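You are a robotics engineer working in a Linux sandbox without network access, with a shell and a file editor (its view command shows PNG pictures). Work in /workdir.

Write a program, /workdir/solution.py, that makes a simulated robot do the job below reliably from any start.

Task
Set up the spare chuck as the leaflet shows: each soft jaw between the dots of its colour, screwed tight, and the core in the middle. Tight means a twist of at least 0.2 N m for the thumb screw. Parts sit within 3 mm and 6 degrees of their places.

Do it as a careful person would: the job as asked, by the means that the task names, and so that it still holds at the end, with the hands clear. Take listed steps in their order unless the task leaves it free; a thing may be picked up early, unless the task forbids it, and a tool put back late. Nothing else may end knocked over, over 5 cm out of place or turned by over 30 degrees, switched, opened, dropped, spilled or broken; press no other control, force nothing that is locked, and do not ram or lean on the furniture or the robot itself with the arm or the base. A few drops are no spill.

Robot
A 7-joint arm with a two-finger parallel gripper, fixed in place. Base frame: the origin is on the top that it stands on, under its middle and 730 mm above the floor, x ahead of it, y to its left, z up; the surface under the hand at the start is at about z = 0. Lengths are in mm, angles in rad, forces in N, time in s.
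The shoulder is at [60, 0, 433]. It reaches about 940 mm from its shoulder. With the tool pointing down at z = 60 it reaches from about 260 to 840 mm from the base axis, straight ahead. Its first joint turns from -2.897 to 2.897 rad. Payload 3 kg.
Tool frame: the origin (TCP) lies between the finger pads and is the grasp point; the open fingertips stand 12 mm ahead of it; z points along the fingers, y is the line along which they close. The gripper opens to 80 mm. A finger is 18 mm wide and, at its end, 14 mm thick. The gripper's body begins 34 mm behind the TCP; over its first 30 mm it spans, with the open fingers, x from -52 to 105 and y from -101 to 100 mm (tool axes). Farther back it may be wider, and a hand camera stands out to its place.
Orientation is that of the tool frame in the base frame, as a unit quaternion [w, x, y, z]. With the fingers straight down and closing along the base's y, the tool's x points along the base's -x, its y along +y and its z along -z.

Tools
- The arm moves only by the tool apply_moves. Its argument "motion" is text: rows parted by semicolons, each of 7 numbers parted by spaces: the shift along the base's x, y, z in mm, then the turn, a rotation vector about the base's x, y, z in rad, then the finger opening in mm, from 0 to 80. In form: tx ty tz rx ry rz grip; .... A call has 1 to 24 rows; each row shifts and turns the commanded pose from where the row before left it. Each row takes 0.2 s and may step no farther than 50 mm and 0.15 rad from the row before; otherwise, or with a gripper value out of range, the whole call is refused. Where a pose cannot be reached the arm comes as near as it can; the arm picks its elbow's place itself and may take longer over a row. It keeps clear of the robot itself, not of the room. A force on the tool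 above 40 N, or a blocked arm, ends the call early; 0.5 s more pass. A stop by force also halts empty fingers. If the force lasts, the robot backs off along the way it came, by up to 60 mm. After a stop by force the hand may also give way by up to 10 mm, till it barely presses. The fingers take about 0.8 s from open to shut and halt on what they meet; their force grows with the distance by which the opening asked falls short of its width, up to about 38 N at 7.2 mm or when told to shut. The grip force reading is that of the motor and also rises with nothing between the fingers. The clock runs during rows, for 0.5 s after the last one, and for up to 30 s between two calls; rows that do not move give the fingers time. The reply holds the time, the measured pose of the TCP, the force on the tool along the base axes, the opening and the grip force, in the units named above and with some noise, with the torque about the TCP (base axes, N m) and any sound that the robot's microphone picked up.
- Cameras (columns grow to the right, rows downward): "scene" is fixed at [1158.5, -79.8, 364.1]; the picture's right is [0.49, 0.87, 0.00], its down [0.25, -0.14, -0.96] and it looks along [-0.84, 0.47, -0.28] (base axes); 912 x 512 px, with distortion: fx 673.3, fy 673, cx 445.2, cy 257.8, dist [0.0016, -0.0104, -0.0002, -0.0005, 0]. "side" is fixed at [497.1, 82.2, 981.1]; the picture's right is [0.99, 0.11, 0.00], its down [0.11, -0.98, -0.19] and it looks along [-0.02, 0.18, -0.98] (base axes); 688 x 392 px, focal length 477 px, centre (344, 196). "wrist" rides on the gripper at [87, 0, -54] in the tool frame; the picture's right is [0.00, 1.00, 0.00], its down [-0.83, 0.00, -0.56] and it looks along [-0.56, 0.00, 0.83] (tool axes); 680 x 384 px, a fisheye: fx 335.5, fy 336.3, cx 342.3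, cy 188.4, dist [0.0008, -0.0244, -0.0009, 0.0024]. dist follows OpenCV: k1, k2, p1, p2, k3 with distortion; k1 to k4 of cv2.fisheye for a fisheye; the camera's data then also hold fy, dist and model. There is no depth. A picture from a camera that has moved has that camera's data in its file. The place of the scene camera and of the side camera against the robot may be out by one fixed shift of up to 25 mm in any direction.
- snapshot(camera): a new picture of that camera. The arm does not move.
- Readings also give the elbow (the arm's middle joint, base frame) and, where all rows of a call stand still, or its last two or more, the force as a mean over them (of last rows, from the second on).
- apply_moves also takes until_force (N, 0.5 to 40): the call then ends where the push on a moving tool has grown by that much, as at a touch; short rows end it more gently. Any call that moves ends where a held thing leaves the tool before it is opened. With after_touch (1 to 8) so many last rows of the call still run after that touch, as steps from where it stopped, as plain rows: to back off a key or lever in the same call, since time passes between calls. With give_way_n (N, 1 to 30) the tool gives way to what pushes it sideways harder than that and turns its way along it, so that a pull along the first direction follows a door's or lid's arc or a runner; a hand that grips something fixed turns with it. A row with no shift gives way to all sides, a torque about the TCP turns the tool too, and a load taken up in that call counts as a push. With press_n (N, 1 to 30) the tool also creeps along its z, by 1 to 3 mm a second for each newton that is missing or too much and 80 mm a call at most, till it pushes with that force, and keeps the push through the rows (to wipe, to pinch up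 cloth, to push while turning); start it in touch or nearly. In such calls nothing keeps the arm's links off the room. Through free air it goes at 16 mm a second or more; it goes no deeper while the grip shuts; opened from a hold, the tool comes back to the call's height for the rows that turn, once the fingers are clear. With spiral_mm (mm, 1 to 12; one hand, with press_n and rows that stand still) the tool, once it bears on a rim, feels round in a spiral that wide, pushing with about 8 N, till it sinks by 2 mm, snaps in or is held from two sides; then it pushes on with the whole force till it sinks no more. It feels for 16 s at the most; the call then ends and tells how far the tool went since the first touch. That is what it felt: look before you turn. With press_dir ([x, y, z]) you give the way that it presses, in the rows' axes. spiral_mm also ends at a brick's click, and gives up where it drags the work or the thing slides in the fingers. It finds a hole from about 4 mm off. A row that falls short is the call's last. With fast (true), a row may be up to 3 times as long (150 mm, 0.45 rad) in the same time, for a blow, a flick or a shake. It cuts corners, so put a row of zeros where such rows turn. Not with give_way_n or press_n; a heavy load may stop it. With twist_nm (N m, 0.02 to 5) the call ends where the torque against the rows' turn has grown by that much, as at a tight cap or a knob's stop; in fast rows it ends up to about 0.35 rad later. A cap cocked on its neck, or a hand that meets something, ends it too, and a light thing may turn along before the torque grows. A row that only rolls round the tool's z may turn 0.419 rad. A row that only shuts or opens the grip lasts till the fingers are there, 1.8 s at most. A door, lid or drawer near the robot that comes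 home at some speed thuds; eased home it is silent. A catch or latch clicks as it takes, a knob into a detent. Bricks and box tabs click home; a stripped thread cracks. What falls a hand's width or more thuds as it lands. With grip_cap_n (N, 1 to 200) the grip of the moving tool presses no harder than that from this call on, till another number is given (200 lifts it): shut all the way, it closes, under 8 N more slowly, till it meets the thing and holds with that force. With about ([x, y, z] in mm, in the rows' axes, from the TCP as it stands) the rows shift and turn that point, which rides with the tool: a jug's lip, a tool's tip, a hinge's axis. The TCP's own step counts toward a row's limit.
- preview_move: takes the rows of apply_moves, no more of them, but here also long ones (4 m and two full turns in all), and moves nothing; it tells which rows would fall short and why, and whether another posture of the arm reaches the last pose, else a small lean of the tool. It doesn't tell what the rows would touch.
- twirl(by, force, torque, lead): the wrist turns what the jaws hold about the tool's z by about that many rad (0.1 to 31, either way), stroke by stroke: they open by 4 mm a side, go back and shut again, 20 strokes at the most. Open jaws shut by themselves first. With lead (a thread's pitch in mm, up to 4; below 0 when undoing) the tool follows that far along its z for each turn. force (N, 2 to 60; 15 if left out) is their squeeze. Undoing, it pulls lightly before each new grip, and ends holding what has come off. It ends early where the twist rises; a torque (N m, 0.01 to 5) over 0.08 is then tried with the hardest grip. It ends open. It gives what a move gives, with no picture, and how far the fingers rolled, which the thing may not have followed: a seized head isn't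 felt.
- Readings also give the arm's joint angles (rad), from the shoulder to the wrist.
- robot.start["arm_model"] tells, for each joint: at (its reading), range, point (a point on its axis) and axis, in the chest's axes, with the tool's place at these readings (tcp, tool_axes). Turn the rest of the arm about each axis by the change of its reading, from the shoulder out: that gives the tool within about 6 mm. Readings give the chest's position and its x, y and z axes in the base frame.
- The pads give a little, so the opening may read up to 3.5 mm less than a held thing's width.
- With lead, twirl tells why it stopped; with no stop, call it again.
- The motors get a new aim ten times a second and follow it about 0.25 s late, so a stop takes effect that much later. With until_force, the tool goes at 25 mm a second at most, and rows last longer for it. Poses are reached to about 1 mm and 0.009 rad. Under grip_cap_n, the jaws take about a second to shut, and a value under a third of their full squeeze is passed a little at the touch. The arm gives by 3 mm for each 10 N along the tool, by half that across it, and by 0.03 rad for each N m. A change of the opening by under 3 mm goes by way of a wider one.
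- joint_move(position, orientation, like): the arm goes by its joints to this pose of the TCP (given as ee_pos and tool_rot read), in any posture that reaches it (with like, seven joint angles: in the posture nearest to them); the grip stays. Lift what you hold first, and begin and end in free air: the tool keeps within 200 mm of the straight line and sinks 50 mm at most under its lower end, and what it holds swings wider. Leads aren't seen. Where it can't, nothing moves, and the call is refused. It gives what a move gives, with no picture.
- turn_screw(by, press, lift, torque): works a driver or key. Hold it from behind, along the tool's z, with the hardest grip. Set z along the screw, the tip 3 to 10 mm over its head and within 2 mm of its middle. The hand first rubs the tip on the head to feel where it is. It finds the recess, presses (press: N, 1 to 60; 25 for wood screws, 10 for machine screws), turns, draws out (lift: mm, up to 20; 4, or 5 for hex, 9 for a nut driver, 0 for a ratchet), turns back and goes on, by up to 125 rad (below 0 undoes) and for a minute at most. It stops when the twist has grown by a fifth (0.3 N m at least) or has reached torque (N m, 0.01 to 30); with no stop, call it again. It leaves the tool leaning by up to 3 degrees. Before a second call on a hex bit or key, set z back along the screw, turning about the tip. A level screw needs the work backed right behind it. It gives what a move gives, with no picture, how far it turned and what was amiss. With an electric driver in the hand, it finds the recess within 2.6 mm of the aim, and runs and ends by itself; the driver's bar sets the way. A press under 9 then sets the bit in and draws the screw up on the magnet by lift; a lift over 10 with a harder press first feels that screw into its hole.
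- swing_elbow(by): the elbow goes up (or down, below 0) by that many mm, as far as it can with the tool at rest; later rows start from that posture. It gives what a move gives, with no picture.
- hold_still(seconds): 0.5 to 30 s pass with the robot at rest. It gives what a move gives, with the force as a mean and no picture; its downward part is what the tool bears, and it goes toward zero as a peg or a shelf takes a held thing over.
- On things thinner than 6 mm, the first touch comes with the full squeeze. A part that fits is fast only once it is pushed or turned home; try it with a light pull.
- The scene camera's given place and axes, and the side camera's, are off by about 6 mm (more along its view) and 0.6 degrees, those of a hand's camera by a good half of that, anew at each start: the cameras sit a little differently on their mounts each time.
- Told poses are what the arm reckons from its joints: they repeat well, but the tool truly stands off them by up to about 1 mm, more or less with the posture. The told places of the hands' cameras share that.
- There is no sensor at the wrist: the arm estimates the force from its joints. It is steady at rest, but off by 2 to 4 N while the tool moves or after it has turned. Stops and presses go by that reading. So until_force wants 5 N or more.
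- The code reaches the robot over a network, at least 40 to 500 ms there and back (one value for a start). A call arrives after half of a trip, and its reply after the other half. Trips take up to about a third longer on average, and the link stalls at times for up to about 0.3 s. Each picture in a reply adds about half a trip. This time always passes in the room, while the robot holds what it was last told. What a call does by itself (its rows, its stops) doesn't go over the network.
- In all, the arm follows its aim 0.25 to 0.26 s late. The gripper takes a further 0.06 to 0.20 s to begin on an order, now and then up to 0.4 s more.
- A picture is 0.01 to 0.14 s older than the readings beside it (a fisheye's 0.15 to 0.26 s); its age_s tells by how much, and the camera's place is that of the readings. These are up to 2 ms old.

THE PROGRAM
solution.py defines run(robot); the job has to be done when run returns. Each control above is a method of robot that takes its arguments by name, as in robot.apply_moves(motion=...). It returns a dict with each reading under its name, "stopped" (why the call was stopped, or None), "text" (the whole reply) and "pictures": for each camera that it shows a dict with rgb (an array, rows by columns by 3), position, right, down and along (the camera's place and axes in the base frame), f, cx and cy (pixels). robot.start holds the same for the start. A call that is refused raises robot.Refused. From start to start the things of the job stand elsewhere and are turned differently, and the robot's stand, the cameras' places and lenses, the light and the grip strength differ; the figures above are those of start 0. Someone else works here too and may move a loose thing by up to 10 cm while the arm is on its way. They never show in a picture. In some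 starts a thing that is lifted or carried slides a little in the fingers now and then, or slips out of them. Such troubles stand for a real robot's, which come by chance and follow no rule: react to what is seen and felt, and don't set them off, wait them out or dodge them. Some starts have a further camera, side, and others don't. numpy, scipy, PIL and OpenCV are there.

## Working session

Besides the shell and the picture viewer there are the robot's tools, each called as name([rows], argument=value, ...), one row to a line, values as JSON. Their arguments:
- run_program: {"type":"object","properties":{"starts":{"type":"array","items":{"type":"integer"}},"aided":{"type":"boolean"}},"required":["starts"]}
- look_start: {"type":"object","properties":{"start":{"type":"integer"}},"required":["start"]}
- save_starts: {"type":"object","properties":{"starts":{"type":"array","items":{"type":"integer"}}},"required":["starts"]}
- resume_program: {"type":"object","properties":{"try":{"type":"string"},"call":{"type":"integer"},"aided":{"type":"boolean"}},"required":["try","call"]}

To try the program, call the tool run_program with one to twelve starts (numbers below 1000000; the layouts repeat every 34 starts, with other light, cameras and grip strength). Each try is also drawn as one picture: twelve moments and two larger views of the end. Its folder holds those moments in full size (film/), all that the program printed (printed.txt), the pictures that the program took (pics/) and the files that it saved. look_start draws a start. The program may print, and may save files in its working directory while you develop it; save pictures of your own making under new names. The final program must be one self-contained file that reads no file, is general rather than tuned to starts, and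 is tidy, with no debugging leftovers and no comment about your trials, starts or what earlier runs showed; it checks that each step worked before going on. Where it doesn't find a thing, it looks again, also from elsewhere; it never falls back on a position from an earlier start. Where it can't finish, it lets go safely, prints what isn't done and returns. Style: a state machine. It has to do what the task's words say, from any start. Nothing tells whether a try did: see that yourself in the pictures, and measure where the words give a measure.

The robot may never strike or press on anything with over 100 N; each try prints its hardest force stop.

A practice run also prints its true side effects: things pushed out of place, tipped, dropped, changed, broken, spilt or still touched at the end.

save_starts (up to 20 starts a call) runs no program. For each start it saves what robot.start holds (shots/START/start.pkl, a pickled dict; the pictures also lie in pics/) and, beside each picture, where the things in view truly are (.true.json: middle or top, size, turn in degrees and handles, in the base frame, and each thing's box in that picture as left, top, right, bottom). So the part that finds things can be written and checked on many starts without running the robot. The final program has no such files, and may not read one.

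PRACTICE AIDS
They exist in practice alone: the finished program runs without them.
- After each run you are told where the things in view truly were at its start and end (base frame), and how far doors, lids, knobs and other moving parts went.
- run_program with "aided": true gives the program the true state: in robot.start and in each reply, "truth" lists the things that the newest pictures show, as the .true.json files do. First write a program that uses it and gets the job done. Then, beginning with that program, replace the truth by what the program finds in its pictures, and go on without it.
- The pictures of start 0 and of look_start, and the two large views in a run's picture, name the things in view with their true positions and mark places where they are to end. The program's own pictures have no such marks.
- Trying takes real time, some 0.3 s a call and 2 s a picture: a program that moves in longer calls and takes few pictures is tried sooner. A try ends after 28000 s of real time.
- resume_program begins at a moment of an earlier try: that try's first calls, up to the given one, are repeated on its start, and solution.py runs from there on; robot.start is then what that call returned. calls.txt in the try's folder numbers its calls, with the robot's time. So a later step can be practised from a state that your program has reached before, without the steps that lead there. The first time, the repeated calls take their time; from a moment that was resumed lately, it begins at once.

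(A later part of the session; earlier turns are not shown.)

```bash
cd /workdir; cat src/j_job.py
```

```text
# ---------------------------------------------------------------------------------------------
# The job
# ---------------------------------------------------------------------------------------------

SEARCH_AZIMUTHS = (0.3, -0.7, 1.2, -1.6, 2.1)
# Views of the chuck that calibrate the camera: turn from the chuck's azimuth, slant, distance, aim to the side.
CALIBRATION_VIEWS = ((0, 0.2, 280, 0), (-1.4, 0.6, 170, 70), (0, 0.6, 150, 0), (1.4, 0, 170, -90), (2.6, 0.4, 200, 90))
SURVEY_TARGETS = grid((-330, -110, 110, 330), (-90, 110), [20])
SEARCH_CELLS = grid(np.arange(-540, 541, 40), np.arange(-320, 321, 40), [22])
# Where a part is tried in turn, along and across the camera's view from where its seat is seen.
TRIES = ((0, 0), (1.6, 0), (-1.6, 0), (0, 1.4), (0, -1.4), (3.2, 0), (-3.2, 0))
THREAD_PITCH, TIGHTENING_TORQUE = 1.25, 0.32
MOST_SETBACKS, MOST_SEARCH_VIEWS, MOST_PICKS = 30, 30, 40


class State(Enum):
    FIND_CHUCK = auto()
    SURVEY = auto()
    CHOOSE = auto()
    SEARCH = auto()
    APPROACH = auto()
    PICK = auto()
    INSERT = auto()
    SET_DOWN = auto()
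    CHECK_SEAT = auto()
    TIGHTEN = auto()
    RECOVER = auto()
    TAKE_STOCK = auto()
    FINAL_CHECK = auto()
    PARK = auto()
    DONE = auto()


class Job:
    """The state machine: each state is the method of the same name and returns the next state."""

    def __init__(self, robot):
        self.arm, self.scene, self.calibration = Arm(robot), Scene(), Calibration()
        self.planner = TransferPlanner(self.arm, self.scene)
        self.transfer = None
        self.held = None            # the part in the hand, in the tool's frame
        self.trail = []             # where a missing part was last
        self.fresh = []             # parts seen from close by since the last pick
        self.tight = []             # seats whose screws are tight
        self.setbacks = self.picks = 0

    def run(self):
        state = State.FIND_CHUCK
        while state is not State.DONE:
            try:
                state = getattr(self, state.name.lower())()
            except Setback as setback:
                print(f"{state.name.lower()}: {setback}")
                self.setbacks += 1
                state = (State.DONE if state is State.PARK
                         else State.RECOVER if self.setbacks < MOST_SETBACKS else State.PARK)
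        undone = [seat.name + (" (not tight)" if seat.filled else "") for seat in self.scene.seats if not self.is_done(seat)]
        print("Not done: " + ", ".join(undone) if undone else "The chuck is set up.")

    # ----- What the states share -----

    def is_done(self, seat):
        return seat.filled and (seat.kind is not SCREW or seat in self.tight)

    def open_seats(self, kind):
        return [seat for seat in self.scene.seats if seat.kind is kind and not seat.filled]

    def current_step(self):
        return next((step for step in self.scene.steps if not all(map(self.is_done, step))), [])

    def riders(self):
        """Points that ride with the tool."""
        points = hand_points(self.arm.width)
        return points if self.held is None else np.r_[points, self.held.skin(8)]

    def travel(self, goal):
        for posture in self.planner.route(goal, self.riders()):
            self.arm.swing(posture)

    def snap(self):
        self.arm.call("hold_still", seconds=0.5)
        data = self.arm.robot.snapshot(camera="wrist")["pictures"]["wrist"]
        return Picture(data, self.calibration, hand_in_view(self.arm.tool, self.arm.width))

    def look(self, target, distance, **wishes):
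        """A list with one picture of a target, or an empty one if the camera can't get to see it."""
        for posture in islice(self.planner.viewpoints(target, distance, self.riders(), **wishes), 4):
            if self.planner.has_route(posture, self.riders()):
                self.travel(posture)
                return [self.snap()]
        return []

    def look_round(self, target, distance, count, **wishes):
        """Pictures of a target from different sides."""
        pictures = []
        for _ in range(count):
            pictures += self.look(target, distance, slant=0.45, avoid=[picture.eye for picture in pictures], **wishes)
        return pictures

    def views(self, pictures, body):
        """Pictures as views of a body, with all else that may hide it."""
        others = [other for other in self.scene.obstacles(body) if not isinstance(other, Part)
                  or np.linalg.norm(other.position - body.position) > 9]
        if self.held is not None:
            others.append(replace(self.held, pose=self.arm.tool @ self.held.pose))
        return [View(picture, others, None if body is self.scene.chuck else body.position) for picture in pictures]

    def see_chuck(self, pictures):
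        """Correct the chuck's pose from pictures of it."""
        views = self.views(pictures, self.scene.chuck)
        chuck = fit_edges(self.scene.chuck, views, on_the_level(2, 0.02), (6, 3, 2))
        if share_met(chuck, views) < 0.4:
            raise Setback("the chuck is not seen where it was")
        self.scene.chuck = chuck

    def see_seated(self, seat, pictures, raised=0.0):
        """The part in a seat as the pictures show it, or None if they don't show it there."""
        expected = self.scene.fitted(seat)
        expected.pose = shifted(expected.pose, raised * Z)
        views = self.views(pictures, expected)
        part = fit_edges(expected, views, np.diag([1, 1, 0.7, 0.01, 0.01, 0.03]))
        sighting = appraise(part, views)
        in_place = (np.linalg.norm(part.position - expected.position) < 2.7
                    and np.linalg.norm(turn_between(expected.pose, part.pose)) < 0.1)
        return sighting if in_place and sighting.quality > 0.45 else None

    def screw_height(self, seat, pictures):
        """How far a screw stands above its tight position, or None if it is not in its hole."""
        sightings = [self.see_seated(seat, pictures, raised) for raised in np.linspace(0, SCREW.thread + 2, 5)]
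        best = max(filter(None, sightings), key=lambda sighting: sighting.support, default=None)
        return best and best.part.position[2] - self.scene.fitted(seat).position[2]

    def is_filled(self, seat, pictures):
        return (self.screw_height if seat.kind is SCREW else self.see_seated)(seat, pictures) is not None

    def view_seat(self, seat, side=0.0):
        """A slanting picture of a seat from outside the chuck, or from that far round."""
        place = self.scene.fitted(seat)
        heading = np.arctan2(place.pose[1, 0], place.pose[0, 0]) + np.pi + side
        top = place.position * (1, 1, 0) + Z * (place.skin()[:, 2].max() + 8)
        return self.look(top, 150, slant=0.6, heading=heading)

    def note(self, sightings):
        """Enter sightings among the loose parts, in place of what they overlap."""
        for sighting in sightings:
            part = sighting.part
            self.scene.loose = [other for other in self.scene.loose if other.distance(part.position) > 5] + [part]

    def wanted_kinds(self):
        return [kind for kind in KINDS if self.open_seats(kind)]

    def inspect(self, point):
        """Look closely round a point and enter the parts there; they are returned."""
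        pictures = self.look_round(point, 190, 2)
        sightings = find_parts(pictures, self.wanted_kinds(), self.scene, ALL_FLOORS, near=(point, 130))
        self.note(sightings)
        self.fresh += [sighting.part for sighting in sightings]
        return [sighting.part for sighting in sightings]

    def check_grip(self):
        if not -4 < self.arm.width - self.transfer.grasp.width < 2:
            raise Setback(f"the fingers are {self.arm.width:.0f} mm apart, not on the {self.transfer.part.kind.name}")

    def see_in_hand(self, picture):
        """Correct the pose of the part in the hand. If it has slid, its way to the goal is planned anew."""
        self.check_grip()
        tool, grasp = self.arm.tool, self.transfer.grasp
        part = find_in_hand(replace(self.held, pose=tool @ self.held.pose), picture, tool)
        held = np.linalg.inv(tool) @ part.pose
        self.held = replace(part, pose=held)
        if np.linalg.norm(np.r_[held[:3, 3] - grasp.held[:3, 3], 45 * turn_between(grasp.held, held)]) > 4:
            print(f"the {part.kind.name} has slid in the fingers")
            grasp.tool, grasp.held = grasp.tool @ grasp.held @ np.linalg.inv(held), held
            transfer = self.planner.aimed(self.transfer, self.planner.goals_like(self.transfer.goal, part.kind))
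            if transfer is None:
                raise Setback(f"the {part.kind.name} cannot be put in its place as it is held")
            self.transfer = transfer
            self.travel(transfer.hover)

    def offset_of_mouth(self, seat, picture):
        """How far the hole that a screw must enter lies beside its thread; the jaw has some play."""
        if seat.kind is SCREW:
            jaw = self.scene.steps[2][self.scene.steps[3].index(seat)]
            sighting = self.see_seated(jaw, [picture])
            if sighting:
                return (outward(sighting.part.pose, JAW_HOLE) - outward(self.scene.fitted(jaw).pose, JAW_HOLE))[0] * (1, 1, 0)
        return np.zeros(3)

    def resists_turning(self):
        """Grip the screw between the fingers and turn it a little; whether it took the tightening torque."""
        self.arm.set_opening(0)
        self.arm.rows(np.r_[0, 0, 0, -0.04 * Z], 14, twist_nm=TIGHTENING_TORQUE + 0.03)
        return "torque grew" in (self.arm.stopped or "")

    def twirls_home(self):
        """Give the screw between the fingers some turns; whether it took the tightening torque."""
        self.arm.call("twirl", by=18, force=15, torque=TIGHTENING_TORQUE, lead=THREAD_PITCH)
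        return "torque asked" in (self.arm.stopped or "")

    def let_go(self):
        """Open the fingers a little and draw them back."""
        self.arm.set_opening(self.transfer.grasp.width + RELEASE)
        self.held = None
        self.arm.slide(drawn_back(self.arm.tool, 20), pace=8)
        self.arm.slide(drawn_back(self.arm.tool, 45))

    # ----- The states -----

    def find_chuck(self):
        for azimuth in SEARCH_AZIMUTHS:
            heading = turn(Z, azimuth)
            tool = pose(heading @ (370, 0, 450) + (60, 0, 0), tool_rotation(azimuth, 0.3))
            self.travel(self.arm.kinematics.solve(tool[None])[0][0])
            frame, score = find_dots(self.snap(), heading @ (450, 0, 0), 600)
            if score > 4:
                break
        else:
            raise Setback("the chuck is not in sight")
        self.scene.chuck, self.scene.board = Body(CHUCK, frame), Body(BOARD, frame)
        azimuth, pictures, chucks = np.arctan2(frame[1, 3], frame[0, 3]), [], []
        for swing, slant, distance, side in CALIBRATION_VIEWS:
            target = self.scene.chuck.position + turn(Z, azimuth + swing) @ (0, side, 63)
            for picture in self.look(target, distance, slant=slant, heading=azimuth + swing):
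                frame, score = find_dots(picture, self.scene.chuck.position, 130)
                if score > 3.5:
                    self.scene.chuck, self.scene.board = Body(CHUCK, frame), Body(BOARD, frame)
                    pictures.append(picture)
                    chucks.append(self.scene.chuck)
        if len(pictures) < 3:
            raise Setback("too few pictures show the chuck")
        chuck = calibrate(pictures, chucks, self.calibration)
        if share_met(chuck, [View(picture) for picture in pictures]) < 0.55:
            raise Setback("the pictures of the chuck disagree")
        self.scene.chuck, self.scene.board = chuck, Body(BOARD, chuck.pose)
        self.calibration.done = True
        return State.SURVEY

    def survey(self):
        targets, pictures = list(outward(self.scene.board.pose, SURVEY_TARGETS)), []
        while targets:
            nearest = np.argmin(np.linalg.norm(np.array(targets) - self.arm.position, axis=1))
            pictures += self.look(targets.pop(nearest), 290)
        self.scene.loose = []
        sightings = find_parts(pictures, self.wanted_kinds(), self.scene, least=0.55)
        for kind in KINDS:
            alike = sorted((sighting for sighting in sightings if sighting.part.kind is kind),
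                           key=lambda sighting: -sighting.quality)
            self.note(alike[:len(self.open_seats(kind))])
        return State.CHOOSE

    def choose(self):
        """Plan the next transfer of the step in hand; parts that lie go first, as few seats suit them."""
        step = self.current_step()
        self.scene.loose = [part for part in self.scene.loose if self.open_seats(part.kind)]
        if not step:
            return State.FINAL_CHECK
        if any(seat.filled and not self.is_done(seat) for seat in step):
            return State.TIGHTEN
        if self.picks >= MOST_PICKS:
            return State.PARK
        parts = [part for part in self.scene.loose if any(seat.kind is part.kind and not seat.filled for seat in step)]
        parts.sort(key=lambda part: (part not in self.fresh, abs(part.pose[2, 2]) > 0.9))
        for part in parts:
            self.transfer = self.planner.to_seat(part, self.open_seats(part.kind)) or self.planner.to_board(part)
            if self.transfer and self.planner.has_route(self.transfer.approach, self.riders()):
                return State.APPROACH
        for part in parts:
            print(f"choose: no way to take the {part.kind.name} as it was seen")
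            self.trail = [part.position]
            self.scene.loose.remove(part)
        self.setbacks += 3 * bool(parts)
        return State.SEARCH if self.setbacks < MOST_SETBACKS else State.PARK

    def search(self):
        """Look for a part of the step in hand: where one was last, then wherever has been seen least."""
        scene, kinds = self.scene, [seat.kind for seat in self.current_step() if not seat.filled]
        cells = outward(scene.board.pose, SEARCH_CELLS)
        cells[:, 2] += 70 * (scene.chuck.distance(cells) < 5)
        cells = cells[scene.clearance(cells[:, None]) > 4]
        seen = 0.006 * np.maximum(SHEET.distance(inward(scene.board.pose, cells * (1, 1, 0))), 0)
        if self.trail:
            seen += np.min([np.linalg.norm((cells - point)[:, :2], axis=1) for point in self.trail], 0) / 400
        eyes, self.trail = [], []
        for _ in range(MOST_SEARCH_VIEWS):
            cell = seen.argmin()
            seen += 0.5 * (np.linalg.norm(cells - cells[cell], axis=1) < 50)
            for picture in self.look(cells[cell], 240, avoid=eyes):
                eyes.append(picture.eye)
                shown = View(picture, scene.obstacles()).shows(cells)
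                seen += shown * ramp(np.linalg.norm(cells - picture.eye, axis=1), 340, 240)
                clues = find_parts([picture], self.wanted_kinds(), scene, ALL_FLOORS, least=0.42, known=scene.loose)
                for clue in sorted(clues, key=lambda clue: -clue.quality):
                    if clue.part.kind in kinds and any(part.kind in kinds for part in self.inspect(clue.part.position)):
                        return State.CHOOSE
        print(f"search: no {kinds[0].name} is to be found")
        return State.PARK

    def approach(self):
        """Go in front of the part and take a last look at it and at what is round it."""
        transfer, arm = self.transfer, self.arm
        arm.set_opening(transfer.grasp.opening)
        self.travel(transfer.approach)
        picture, part = self.snap(), transfer.part
        views = self.views([picture], part)
        hidden = len(views[0].outline(part).points) < 0.6 * len(View(picture).outline(part).points)
        if not (hidden and part in self.fresh):
            seen = fit_edges(part, views, on_the_level(3, 0.1), (8, 4, 2.5, 2))
            if hidden or appraise(seen, views).quality < 0.55:
                print(f"approach: the {part.kind.name} is not seen where it was")
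                self.scene.loose.remove(part)
                self.trail, self.setbacks = [part.position], self.setbacks + 1
                return State.SEARCH if self.setbacks < MOST_SETBACKS else State.PARK
            transfer.grasp.tool = seen.pose @ np.linalg.inv(part.pose) @ transfer.grasp.tool
            part.pose = seen.pose
        sightings = find_parts([picture], self.wanted_kinds(), self.scene, near=(part.position, 130), least=0.62,
                               known=self.scene.loose)
        self.note(sightings)
        path = np.array(self.planner.pick_path(transfer.grasp.tool, transfer.lift))
        postures = arm.kinematics.solve(path, np.tile(arm.angles, (len(path), 1)))[0]
        if self.planner.room_along(path, postures, transfer.grasp.opening, part) < 0.5:
            self.fresh.append(part)
            self.setbacks += 1
            return State.CHOOSE
        return State.PICK

    def pick(self):
        transfer, arm = self.transfer, self.arm
        tool = transfer.grasp.tool
        self.picks, self.fresh, self.trail = self.picks + 1, [], [transfer.part.position]
        self.scene.loose.remove(transfer.part)
        arm.settle(drawn_back(tool, 32))
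        arm.slide(tool, pace=5, until_force=8)
        if arm.stopped and np.linalg.norm(arm.position - tool[:3, 3]) > 2.5:
            raise Setback(f"the hand met something on its way to the {transfer.part.kind.name}")
        held = transfer.grasp.held.copy()
        held[[0, 2], 3] = inward(arm.tool, transfer.part.position)[[0, 2]]
        arm.set_opening(0)
        self.check_grip()
        self.held = replace(transfer.part, pose=held)
        for goal in (shifted(tool, transfer.lift * Z), drawn_back(shifted(tool, transfer.lift * Z), 50)):
            arm.slide(goal, pace=12)
            if arm.stopped:
                raise Setback(f"lifting was stopped: {arm.stopped}")
        self.check_grip()
        return State.INSERT if transfer.goal.seat else State.SET_DOWN

    def insert(self):
        """Lower the part into its seat. A screw would tilt in the fingers if it were rubbed round the rim."""
        arm, kind, seat = self.arm, self.held.kind, self.transfer.goal.seat
        self.travel(self.transfer.hover)
        for along, across in TRIES if kind is SCREW else TRIES[:3]:
            picture, hover = self.snap(), arm.tool
            self.see_chuck([picture])
            offset = self.offset_of_mouth(seat, picture) + along * np.cross(Z, hover[:3, 1]) + across * hover[:3, 1]
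            self.see_in_hand(picture)
            goal = self.transfer.goal
            home = self.scene.chuck.pose @ goal.place @ np.linalg.inv(self.held.pose)
            arm.slide(shifted(home, offset + (kind.entry + 10) * Z), pace=5, until_force=10)
            arm.settle(shifted(home, offset + (kind.entry + 5) * Z))
            arm.slide(shifted(home, (goal.rise or -2) * Z), pace=2.5, until_force=6)
            if kind is not SCREW and arm.position[2] - home[2, 3] > goal.rise + 2:
                arm.rows(np.zeros(6), 5, press_n=8, press_dir=[0, 0, -1], spiral_mm=3.5)
            self.check_grip()
            if -4 < arm.position[2] - home[2, 3] < min(goal.rise + 3.5, kind.entry - 3):
                self.let_go()
                return State.CHECK_SEAT
            print(f"insert: the {seat.name} does not go in")
            arm.slide(shifted(arm.tool, (home[2, 3] + kind.entry + 6 - arm.position[2]) * Z), pace=8)
            arm.slide(shifted(home, (kind.entry + HOVER) * Z), pace=12)
        raise Setback(f"the {seat.name} did not go in")

    def set_down(self):
        self.travel(self.transfer.hover)
        self.see_in_hand(self.snap())
        goal = self.transfer.goal.pose
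        tool = goal @ np.linalg.inv(self.held.pose)
        self.arm.slide(shifted(tool, 15 * Z), pace=12)
        self.arm.slide(shifted(tool, -2 * Z), pace=3, until_force=5)
        self.let_go()
        self.trail = [goal[:3, 3]]
        return State.SEARCH

    def check_seat(self):
        seat = self.transfer.goal.seat
        for side in (0, 1.6):
            pictures = self.view_seat(seat, side)
            seat.filled = True
            self.see_chuck(pictures)
            seat.filled = self.is_filled(seat, pictures)
            if seat.filled:
                print(f"{seat.name}: in place")
                self.trail = []
                return State.CHOOSE
        self.trail = [self.scene.fitted(seat).position]
        raise Setback(f"the {seat.name} is not seen in its place")

    def tighten(self):
        arm = self.arm
        seat = next(seat for seat in self.current_step() if seat.filled and not self.is_done(seat))
        arm.set_opening(38)
        head = self.scene.fitted(seat).position + (24 + SCREW.thread) * Z
        tools = pose(head, tool_rotation(np.arange(24) * np.pi / 12, 0))
        choice = self.planner.cheapest([[tool, drawn_back(tool, 60)] for tool in tools], np.zeros(24), 38, None)
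        if choice is None:
            raise Setback(f"the {seat.name} is out of reach")
        self.travel(choice[2])
        above, felt = drawn_back(tools[choice[1]], 60), False
        for _ in range(7):
            pictures = [self.snap()]
            self.see_chuck(pictures)
            height = self.screw_height(seat, pictures)
            if height is None:
                raise Setback(f"the {seat.name} is not seen in its hole")
            if felt and height < 2:
                print(f"{seat.name}: tight")
                self.tight.append(seat)
                return State.CHOOSE
            tool = pose(self.scene.fitted(seat).position + (24 + max(height, 2.5)) * Z, above[:3, :3])
            arm.settle(shifted(tool, 20 * Z))
            arm.slide(tool, pace=5, until_force=8)
            if arm.stopped:
                raise Setback(f"the hand met something on its way to the {seat.name}")
            felt = height < 1.5 and self.resists_turning() or self.twirls_home()
            arm.set_opening(38)
            arm.slide(shifted(arm.tool, 20 * Z), pace=10)
            arm.slide(above)
        raise Setback(f"the {seat.name} does not get tight")

    def recover(self):
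        """Get the hand free, and put down what it still holds."""
        arm = self.arm
        holding = self.held is not None and -4 < arm.width - self.transfer.grasp.width < 2
        if holding:
            arm.slide(shifted(arm.tool, 30 * Z), pace=8, until_force=15)
            transfer = self.planner.put_back(self.transfer)
            if transfer:
                self.transfer = transfer
                return State.SET_DOWN
        if self.held is not None:
            self.trail, self.held = list(np.linspace(self.trail[0], arm.position, 5)), None
        arm.set_opening(max(arm.width + RELEASE, 30))
        if self.scene.clearance(outward(arm.tool, self.riders())) < 25:
            arm.slide(drawn_back(arm.tool, 60), pace=10)
        return State.TAKE_STOCK if self.calibration.done else State.FIND_CHUCK

    def take_stock(self):
        """Find the chuck anew and see which seats of the steps so far are filled."""
        scene = self.scene
        for picture in self.look(scene.chuck.position + 80 * Z, 280):
            frame, score = find_dots(picture, scene.chuck.position, 150)
            if score > 3.5:
                scene.chuck = Body(CHUCK, frame)
        pictures = self.look_round(scene.chuck.position + 110 * Z, 150, 2)
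        self.see_chuck(pictures)
        for seat in self.current_step():
            seat.filled = self.is_filled(seat, pictures)
        return State.SEARCH if self.trail and not all(seat.filled for seat in self.current_step()) else State.CHOOSE

    def final_check(self):
        pictures = self.look_round(self.scene.chuck.position + 130 * Z, 140, 3)
        self.see_chuck(pictures)
        for seat in self.scene.seats:
            if seat.kind not in (STOP, TENON):
                seat.filled = self.is_filled(seat, pictures)
        return State.CHOOSE if self.current_step() else State.PARK

    def park(self):
        arm = self.arm
        arm.set_opening(max(arm.width + RELEASE, 40))
        arm.slide(drawn_back(arm.tool, 50), pace=10)
        arm.slide(shifted(arm.tool, max(260 - arm.position[2], 0) * Z))
        return State.DONE


def run(robot):
    Job(robot).run()
```

```bash
cd /workdir; cat src/e_pictures.py src/f_parts.py
```

```text
# ---------------------------------------------------------------------------------------------
# Pictures
# ---------------------------------------------------------------------------------------------

def sample(image, pixels):
    """Bilinear values of an image at pixels (column, row) of any shape."""
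    flat = pixels.reshape(-1, 2).astype(np.float32)
    rows = np.resize(flat, (len(flat) // 256 + 1, 256, 2))
    values = cv2.remap(image, rows, None, cv2.INTER_LINEAR, borderMode=cv2.BORDER_REPLICATE)
    return values.reshape((-1,) + image.shape[2:])[:len(flat)].reshape(pixels.shape[:-1] + image.shape[2:])


# Colours as stretches between two points of (log red / green, log blue / green), with grey at zero.
PALETTE = {"red": ((0.65, -0.03), (1.25, -0.12)), "blue": ((-0.2, 0.44), (-0.55, 0.7)),
           "yellow": ((0.1, -0.6), (0.22, -1.35)), "copper": ((0.34, -0.33), (0.6, -0.56)),
           "grey": ((0.02, -0.02), (-0.06, 0.02)), "board": ((-0.24, 0.07), (-0.29, 0.1)),
           "mat": ((-0.35, -0.19), (-0.41, -0.21)), "wood": ((0.16, -0.25), (0.2, -0.34))}


def chroma(tone):
    return tone[..., [0, 2]] - tone[..., [1]]


def ramp(value, start, end):
    return np.clip((value - start) / (end - start), 0, 1)


@dataclass
class Calibration:
    """What all pictures share: the camera's error in its own frame, and the chroma that grey has."""
    mount: np.ndarray = field(default_factory=pose)
    grey: np.ndarray = field(default_factory=lambda: np.zeros(2, np.float32))
    done: bool = False


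@dataclass
class Outline:
    """A body's visible edge points and their tangents in its own frame; their pixels and normals in a picture."""
    points: np.ndarray
    tangents: np.ndarray
    pixels: np.ndarray
    normals: np.ndarray


class Picture:
    """A picture of the wrist camera."""

    def __init__(self, data, calibration, hand):
        axes = Rotation.from_matrix(np.c_[data["right"], data["down"], data["along"]]).as_matrix()
        self.told, self.calibration, self.hand = pose(data["position"], axes), calibration, hand
        self.focal, self.middle = np.array([data["f"], data["fy"]]), np.array([data["cx"], data["cy"]])
        self.lens = np.r_[np.asarray(data["dist"])[::-1], 1]
        self.rgb = data["rgb"].astype(np.float32)
        self.size = np.array(self.rgb.shape[1::-1])
        smooth, level = (cv2.GaussianBlur(self.rgb, (0, 0), blur) + 12 for blur in (0.9, 5))
        self.tone = np.log(smooth)
        dx, dy = (cv2.Sobel(smooth, -1, *order, scale=1 / 8) / level for order in ((1, 0), (0, 1)))
        self.tensor = np.dstack([(dx * dx).mean(2), (dx * dy).mean(2), (dy * dy).mean(2)])

    @cached_property
    def colours(self):
        """For each colour of the parts, how likely each pixel is to have it."""
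        tint = cv2.GaussianBlur(chroma(self.tone), (0, 0), 0.8) - self.calibration.grey
        gaps = []
        for start, end in np.float32(list(PALETTE.values())):
            share = np.clip((tint - start) @ (end - start) / np.sum((end - start) ** 2), 0, 1)
            gaps.append(np.sum((tint - start - share[..., None] * (end - start)) ** 2, -1))
        odds = np.exp((np.min(gaps, 0) - gaps) / 0.012)
        colours = dict(zip(PALETTE, odds / odds.sum(0)))
        light = self.tone.mean(2)
        around = cv2.medianBlur(np.uint8(40 * light[::4, ::4]), 31)
        light = light - cv2.resize(around.astype(np.float32) / 40, tuple(self.size))
        colours["steel"] = colours["grey"] * ramp(light, -0.55, -0.15)
        colours["black"] = colours["grey"] * ramp(light, 0.25, -0.15)
        return colours

    @property
    def camera(self):
        return self.told @ self.calibration.mount

    @property
    def eye(self):
        return self.camera[:3, 3]

    def project(self, points):
        local = inward(self.camera, points)
        radius = np.maximum(np.hypot(local[..., 0], local[..., 1]), 1e-9)
        angle = np.arctan2(radius, local[..., 2])
        scale = angle * np.polyval(self.lens, angle ** 2) / radius
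        return self.middle + self.focal * local[..., :2] * scale[..., None]

    def frames(self, points):
        """Which points fall on the lit part of the picture."""
        pixels = self.project(points)
        return (np.all((pixels > 4) & (pixels < self.size - 5), -1)
                & (np.linalg.norm((pixels - self.middle) / self.focal, axis=-1) < 0.98))

    def scale_at(self, point):
        """mm to a pixel."""
        return np.linalg.norm(point - self.eye) / self.focal[0]

    def contrast(self, pixels, normals):
        """By how much the picture changes more across an edge than along it."""
        xx, xy, yy = np.moveaxis(sample(self.tensor, pixels), -1, 0)
        across = xx * normals[..., 0] ** 2 + 2 * xy * normals[..., 0] * normals[..., 1] + yy * normals[..., 1] ** 2
        return np.sqrt(np.maximum(across, 0)) - np.sqrt(np.maximum(xx + yy - across, 0))


class View:
    """A picture, with the bodies that may stand between the camera and the things round a point."""

    def __init__(self, picture, obstacles=(), point=None, of_hand=False):
        self.picture, self.blockers, self.of_hand = picture, picture.hand + list(obstacles), of_hand
        if point is not None:
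            cloud = point + grid(*[np.linspace(-32, 32, 7)] * 2, (-20, 20))
            self.blockers = [body for body in self.blockers if body.hides(picture.eye, cloud).any()]

    def shows(self, points):
        shown = self.picture.frames(points)
        for body in self.blockers:
            shown = shown & ~body.hides(self.picture.eye, points)
        return shown

    def outline(self, body):
        picture = self.picture
        points, tangents = body.shape.edges(inward(body.pose, picture.eye), 4 * picture.scale_at(body.position))
        shown = self.shows(outward(body.pose, points))
        if body.shape is TENON.shape and not self.of_hand:      # its sides mirror what it stands on
            shown &= points @ body.pose[2, :3] > 5.3
        points, tangents = points[shown], tangents[shown]
        pixels, ahead = picture.project(outward(body.pose, np.stack([points, points + 0.1 * tangents])))
        return Outline(points, tangents, pixels, unit(ahead - pixels)[:, ::-1] * (1, -1))


@dataclass
class Matches:
    """Edge points of a body, and where a picture shows each of them."""
    picture: Picture
    points: np.ndarray
    pixels: np.ndarray
    normals: np.ndarray
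    weights: np.ndarray

    def misses(self, frame):
        return ((self.picture.project(outward(frame, self.points)) - self.pixels) * self.normals).sum(1)


def match_edges(view, body, reach):
    """Look across each edge of a body, up to reach pixels far, for the edge in the picture."""
    picture, outline = view.picture, view.outline(body)
    points, pixels, normals = outline.points, outline.pixels, outline.normals
    steps = np.arange(-reach, reach + 0.1, 0.5)
    contrast = picture.contrast(pixels[:, None] + steps[:, None] * normals[:, None], normals[:, None])
    before, middle, after = contrast[:, :-2], contrast[:, 1:-1], contrast[:, 2:]
    merit = np.where((middle >= before) & (middle > after), middle, 0) * np.exp(-(steps[1:-1] / reach) ** 2)
    rows, best = np.arange(len(points)), merit.argmax(1)
    before, middle, after = before[rows, best], middle[rows, best], after[rows, best]
    offset = steps[best + 1] + 0.25 * np.clip((after - before) / np.maximum(2 * middle - before - after, 1e-9), -1, 1)
    weights = np.clip(merit[rows, best] / 0.05 - 0.15, 0, 1)
    return Matches(picture, points, pixels + offset[:, None] * normals, normals, weights)


def close_in(matches, frame_for, unknown, tolerance):
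    """Robust Gauss-Newton steps on unknowns that are expected to lie within about 1 of zero."""
    def misses(trial):
        frame = frame_for(trial)
        return np.concatenate([match.misses(frame) for match in matches])

    trust = np.concatenate([match.weights * min(1, 25 / (match.weights.sum() + 1)) for match in matches])
    basis = np.eye(len(unknown))
    for _ in range(3):
        miss = misses(unknown)
        slopes = np.array([misses(unknown + 1e-3 * step) - miss for step in basis]) * 1e3
        weighted = slopes * trust / (1 + (miss / tolerance) ** 2)
        unknown = unknown - np.linalg.solve(weighted @ slopes.T + basis, weighted @ miss + unknown)
    return unknown


def fit_edges(body, views, freedom, reaches=(4, 2.5, 2)):
    """Move a body till its edges lie on those in the pictures.

    The rows of freedom are the ways it may move (shift and turn), each as long as it is likely to.
    """
    start, unknown = body.pose, np.zeros(len(freedom))

    def frame_for(trial):
        return nudged(start, trial @ freedom)

    for reach in reaches:
        matches = [match_edges(view, body, reach) for view in views]
        unknown = close_in(matches, frame_for, unknown, 0.35 * reach)
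        body = replace(body, pose=frame_for(unknown))
    return body


def share_met(body, views):
    """The share of a body's visible edge points that lie on an edge in the pictures."""
    matches = [match_edges(view, body, 2.5) for view in views]
    met = np.concatenate([(match.weights > 0.15) & (np.abs(match.misses(body.pose)) < 1) for match in matches])
    return met.sum() / (len(met) + 5)


def on_the_level(shift, twist):
    return np.diag([shift, shift, 0, 0, 0, twist])[[0, 1, 5]]


# ---------------------------------------------------------------------------------------------
# Finding the chuck and calibrating the camera on it
# ---------------------------------------------------------------------------------------------

DOT_TINTS = {"red": (1, -0.5, -0.5), "yellow": (0.4, 0.4, -0.8), "blue": (-0.6, -0.4, 1)}


def find_dots(picture, around, reach):
    """The chuck's pose that best explains the coloured dots in a square of the bench, and how well (0 to 6)."""
    cell = 2.0 if reach > 200 else 1.0
    steps = np.arange(-reach, reach, cell)
    plane = (grid(steps, steps, [0]) + (*around[:2], CHUCK_FACE)).reshape(len(steps), len(steps), 3)
    tone, framed = sample(picture.tone, picture.project(plane)), picture.frames(plane)
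    spot = cv2.GaussianBlur(tone, (0, 0), 2.5 / cell)
    ring = np.round(circle(11 / cell, (0, 0, 0), 8)[0][:, :2]).astype(int)
    maps, places = {}, []
    for colour, tint in DOT_TINTS.items():
        shade = spot @ np.float32(tint)
        surround = np.sort([np.roll(shade, step, (0, 1)) for step in ring], axis=0)[-2]
        maps[colour] = np.clip(shade - surround, 0, None) * framed
        peaks = np.where(maps[colour] == cv2.dilate(maps[colour], np.ones((7, 7))), maps[colour], 0)
        for peak in plane.reshape(-1, 3)[np.argsort(-peaks.ravel())[:25]]:
            turns = turn(Z, np.arange(120) * np.pi / 60)
            places += [pose((peak - turns @ dot) * (1, 1, 0), turns) for dot in DOTS[colour]]
    places = np.concatenate(places)
    score = sum(np.tanh(sample(maps[colour], (outward(places, dots) - plane[0, 0])[..., 1::-1] / cell) / 0.25).sum(1)
                for colour, dots in DOTS.items())
    return places[score.argmax()], score.max()


def calibrate(pictures, chucks, calibration):
    """Fit the chuck's pose, and the calibration in place, to pictures with a rough chuck each."""
    views = [View(picture) for picture in pictures]
    chucks = [fit_edges(chuck, [view], on_the_level(5, 0.05)) for view, chuck in zip(views, chucks)]
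    start, unknown = chucks[0].pose, np.zeros(9)

    def frame_for(trial):
        calibration.mount = nudged(pose(), trial[3:] * np.repeat([3, 0.004], 3))
        return nudged(start, trial[:3] @ on_the_level(20, 0.1))

    for reach, tolerance in ((4, 20), (4, 2), (3, 1), (2, 0.7), (2, 0.7)):
        matches = [match_edges(view, chuck, reach) for view, chuck in zip(views, chucks)]
        unknown = close_in(matches, frame_for, unknown, tolerance)
        chucks = [Body(CHUCK, frame_for(unknown))] * len(pictures)
    face = outward(chucks[0].pose, circle(16, CHUCK_FACE * Z, 12)[0])
    tones = np.concatenate([sample(picture.tone, picture.project(face)) for picture in pictures])
    calibration.grey = np.median(chroma(tones[tones.max(1) <= np.percentile(tones.max(1), 70)]), 0)
    return chucks[0]


# ---------------------------------------------------------------------------------------------
# Finding the parts
# ---------------------------------------------------------------------------------------------

SPOT_SIZES = {"copper": 16, "red": 13, "blue": 13, "yellow": 11, "black": 10, "steel": 6}    # large parts first
WORK_AREA = Box((-560, 560), (-340, 330), (-50, 200))     # in the board's frame
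WHITE_PAPER = Shape(Box((-62, 62), (-131, -104), (0, 50)), Box((-222, 222), (198, 330), (0, 50)))
FARTHEST_SIGHT = 450
LOW_FLOORS, ALL_FLOORS = (0, BOARD_TOP), (0, BOARD_TOP, CHUCK_FACE, MASTER_TOP, JAW_TOP)


@dataclass
class Sighting:
    part: Part
    quality: float      # how well the pictures agree with the part's edges and colour, up to 1
    support: float      # the same summed along the edges; it decides between rivals


def merits(part, view, shifts=np.zeros((1, 3))):
    """For each shift of a part and each of its edge points, how well the picture agrees."""
    picture, outline = view.picture, view.outline(part)
    if not len(outline.points):
        return np.zeros((len(shifts), 0))
    eye = inward(part.pose, picture.eye)
    side = unit(np.cross(outline.tangents, outline.points - eye)) * max(2.2 * picture.scale_at(part.position), 1.5)
    probes = outline.points + np.stack([side, -side])
    inside = part.shape.hides(eye, eye + 2 * (probes - eye))
    moves = picture.project(part.position + shifts) - picture.project(part.position)
    tint = sample(picture.colours[part.kind.colour], picture.project(outward(part.pose, probes)) + moves[:, None, None])
    edge = np.tanh(np.maximum(picture.contrast(outline.pixels + moves[:, None], outline.normals), 0) / 0.03)
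    within, rim = tint.max(1) * (0.25 + 0.75 * edge), (edge + (tint * np.where(inside, 1, -1)).sum(1)) / 2
    return np.where(inside.all(0), within, rim)


def appraise(part, views):
    points = [merits(part, view)[0] for view in views]
    lengths = [4 * view.picture.scale_at(part.position) for view in views]
    support = np.mean([(merit - 0.4).sum() * length for merit, length in zip(points, lengths)])
    points = np.concatenate(points)
    return Sighting(part, points.sum() / (len(points) + 3), support)


def spots(picture, colour, scene):
    """Points on the lines of sight to part-sized spots of a colour."""
    size, steps = SPOT_SIZES[colour], np.arange(-380, 380, 2.0)
    plane = (grid(steps, steps, [30]) + picture.eye * (1, 1, 0)).reshape(len(steps), len(steps), 3)
    likely = sample(picture.colours[colour], picture.project(plane)) * picture.frames(plane)
    likely = cv2.GaussianBlur(likely, (0, 0), size / 4)
    if colour in ("black", "steel"):
        ring = np.round(circle(size * 1.1, (0, 0, 0), 8)[0][:, :2]).astype(int)
        likely = likely - np.mean([np.roll(likely, step, (0, 1)) for step in ring], 0)
    points = plane[(likely > 0.3) & (likely == cv2.dilate(likely, np.ones((size + 1, size + 1))))]
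    keep = WORK_AREA.distance(inward(scene.board.pose, points)) < 0
    keep &= np.linalg.norm(points - picture.eye, axis=1) < FARTHEST_SIGHT
    return points[keep & View(picture, [scene.stand, scene.leaflet]).shows(points)]


def resting_parts(kind, eye, spot, floors, scene):
    """For each way of resting and each floor, the part at all its yaws on the line of sight to a spot."""
    for rest in kind.rests:
        lowest = (kind.shape.surface(4) @ rest[2]).min()
        middle = rest @ kind.showy
        upright = abs(rest[2, 2]) > 0.99
        if kind is SCREW and rest[2, 2] > 0.99:     # it hangs in its rack by the collar
            lowest -= 1
        count = 1 if upright and kind.is_round else 24 if kind.is_round else 6 if upright and kind is TENON else 12
        turns = turn(Z, np.arange(count) * np.pi / 12)
        for floor in floors:
            seen = eye + (spot - eye) * (floor - lowest + middle[2] - eye[2]) / (spot[2] - eye[2])
            if scene.bears(seen, floor, 14):
                yield floor, seen, [Part(kind.shape, pose(seen - yaw @ middle, yaw @ rest), kind) for yaw in turns]


def has_colour(view, point, colour):
    """The most that a picture shows of a colour round a point."""
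    return sample(view.picture.colours[colour], view.picture.project(circle(3, point, 6)[0])).max()


def recognise(kinds, spot, picture, pictures, floors, scene, known):
    """Sightings that explain a spot in one picture and agree with the others."""
    obstacles = [scene.stand, scene.board, scene.chuck] + known
    colour, first = kinds[0].colour, View(picture, obstacles, spot)
    views = [first] + [View(other, obstacles, spot) for other in pictures if other is not picture
                       and other.frames(spot) and np.linalg.norm(spot - other.eye) < FARTHEST_SIGHT]
    offsets = np.arange(-6, 7) * max(1.5 * picture.scale_at(spot), SPOT_SIZES[colour] / 7)
    shifts, rough = grid(offsets, offsets, [0]), []
    for kind in kinds:
        for floor, seen, parts in resting_parts(kind, picture.eye, spot, floors, scene):
            if not first.shows(seen) or np.mean([has_colour(view, seen, colour) for view in views
                                                 if view.shows(seen)]) < 0.45:
                continue
            scores = np.array([(merits(part, first, shifts) - 0.25).sum(1) for part in parts])
            best, shift = np.unravel_index(scores.argmax(), scores.shape)
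            rough.append((scores.max(), floor, replace(parts[best], pose=shifted(parts[best].pose, shifts[shift]))))
    rough.sort(key=lambda entry: -entry[0])
    sightings = []
    for score, floor, part in rough[:5]:
        if score > max(0.5 * rough[0][0], 2):
            part = fit_edges(part, views, on_the_level(4, 0.15), (5, 3, 2))
            if scene.bears(part.position, floor, 5):
                sightings += [appraise(twin, views) for twin in look_alikes(part)]
    for sighting in sightings:      # print on the label and the leaflet can pass for a tenon block
        if colour == "steel" and WHITE_PAPER.distance(inward(scene.board.pose, sighting.part.position)) < 0:
            sighting.quality -= 0.15
    return sightings


def look_alikes(part):
    """A part and, for a jaw, the poses that differ from it by the places of its holes alone."""
    turns = [np.eye(3)] + ([turn(axis, np.pi) for axis in (X, Y, Z)] if part.shape is JAW_SHAPE else [])
    return [replace(part, pose=part.pose @ pose(rotation=rotation)) for rotation in turns]


def find_parts(pictures, kinds, scene, floors=LOW_FLOORS, near=None, least=0.5, known=()):
    """Sightings of loose parts of these kinds but for those known, anywhere or within near = (point, radius)."""
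    found, taken = [], list(known) + [scene.fitted(seat) for seat in scene.seats if seat.filled]
    for colour in SPOT_SIZES:
        wanted, rivals = [kind for kind in kinds if kind.colour == colour], []
        clues = [(spot, picture) for picture in pictures if wanted for spot in spots(picture, colour, scene)]
        for spot, picture in sorted(clues, key=lambda clue: np.linalg.norm(clue[0] - clue[1].eye)):
            if near and np.linalg.norm(np.cross(near[0] - picture.eye, unit(spot - picture.eye))) > near[1]:
                continue
            sure = taken + [rival.part for rival in rivals if rival.quality > 0.62]
            if not any(part.kind.colour == colour and part.hides(picture.eye, 2 * spot - picture.eye) for part in sure):
                rivals += recognise(wanted, spot, picture, pictures, floors, scene, taken)
        for rival in sorted(rivals, key=lambda rival: -rival.support):
            inside = outward(rival.part.pose, np.array(rival.part.kind.holds))
            if rival.quality > least and all(body.distance(inside).min() > 4 and rival.part.distance(body.position) > 2
                                             for body in [scene.chuck, scene.board] + taken):
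                found.append(rival)
                taken.append(rival.part)
    return found


def find_in_hand(part, picture, tool):
    """A held part as a picture shows it. It may have slid or pivoted between the pads, if that fits clearly better."""
    views, (ahead, across, _, tcp) = [View(picture, of_hand=True)], tool[:3].T
    ways = np.r_[np.c_[[ahead, across, Z], np.zeros((3, 3))], [np.r_[np.cross(across, part.position - tcp), across]]]

    def sharpness(rival, bonus=0):
        outline = views[0].outline(rival)
        contrast = np.maximum(picture.contrast(outline.pixels, outline.normals), 0)
        return (np.tanh(contrast / 0.06).sum() + bonus) / (len(contrast) + 3)

    unmoved = fit_edges(part, views, np.diag([0.35, 0.3, 0.7, 0.008]) @ ways, (6, 3.5, 2))
    rivals = [(sharpness(unmoved, 5) + 0.02, unmoved)]
    for slide, pivot in grid(np.arange(-3, 13, 3), np.arange(-4, 5) * 0.11):
        start = replace(part, pose=pose(tcp - slide * Z, turn(across, pivot)) @ pose(-tcp) @ part.pose)
        rival = fit_edges(start, views, np.diag([0.6, 0.3, 2, 0.1]) @ ways, (7, 4, 3, 2))
        change = np.linalg.norm(np.r_[rival.position - part.position, 30 * turn_between(part.pose, rival.pose)])
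        rivals.append((sharpness(rival) - 0.004 * change, rival))
    return max(rivals, key=lambda rival: rival[0])[1]
```

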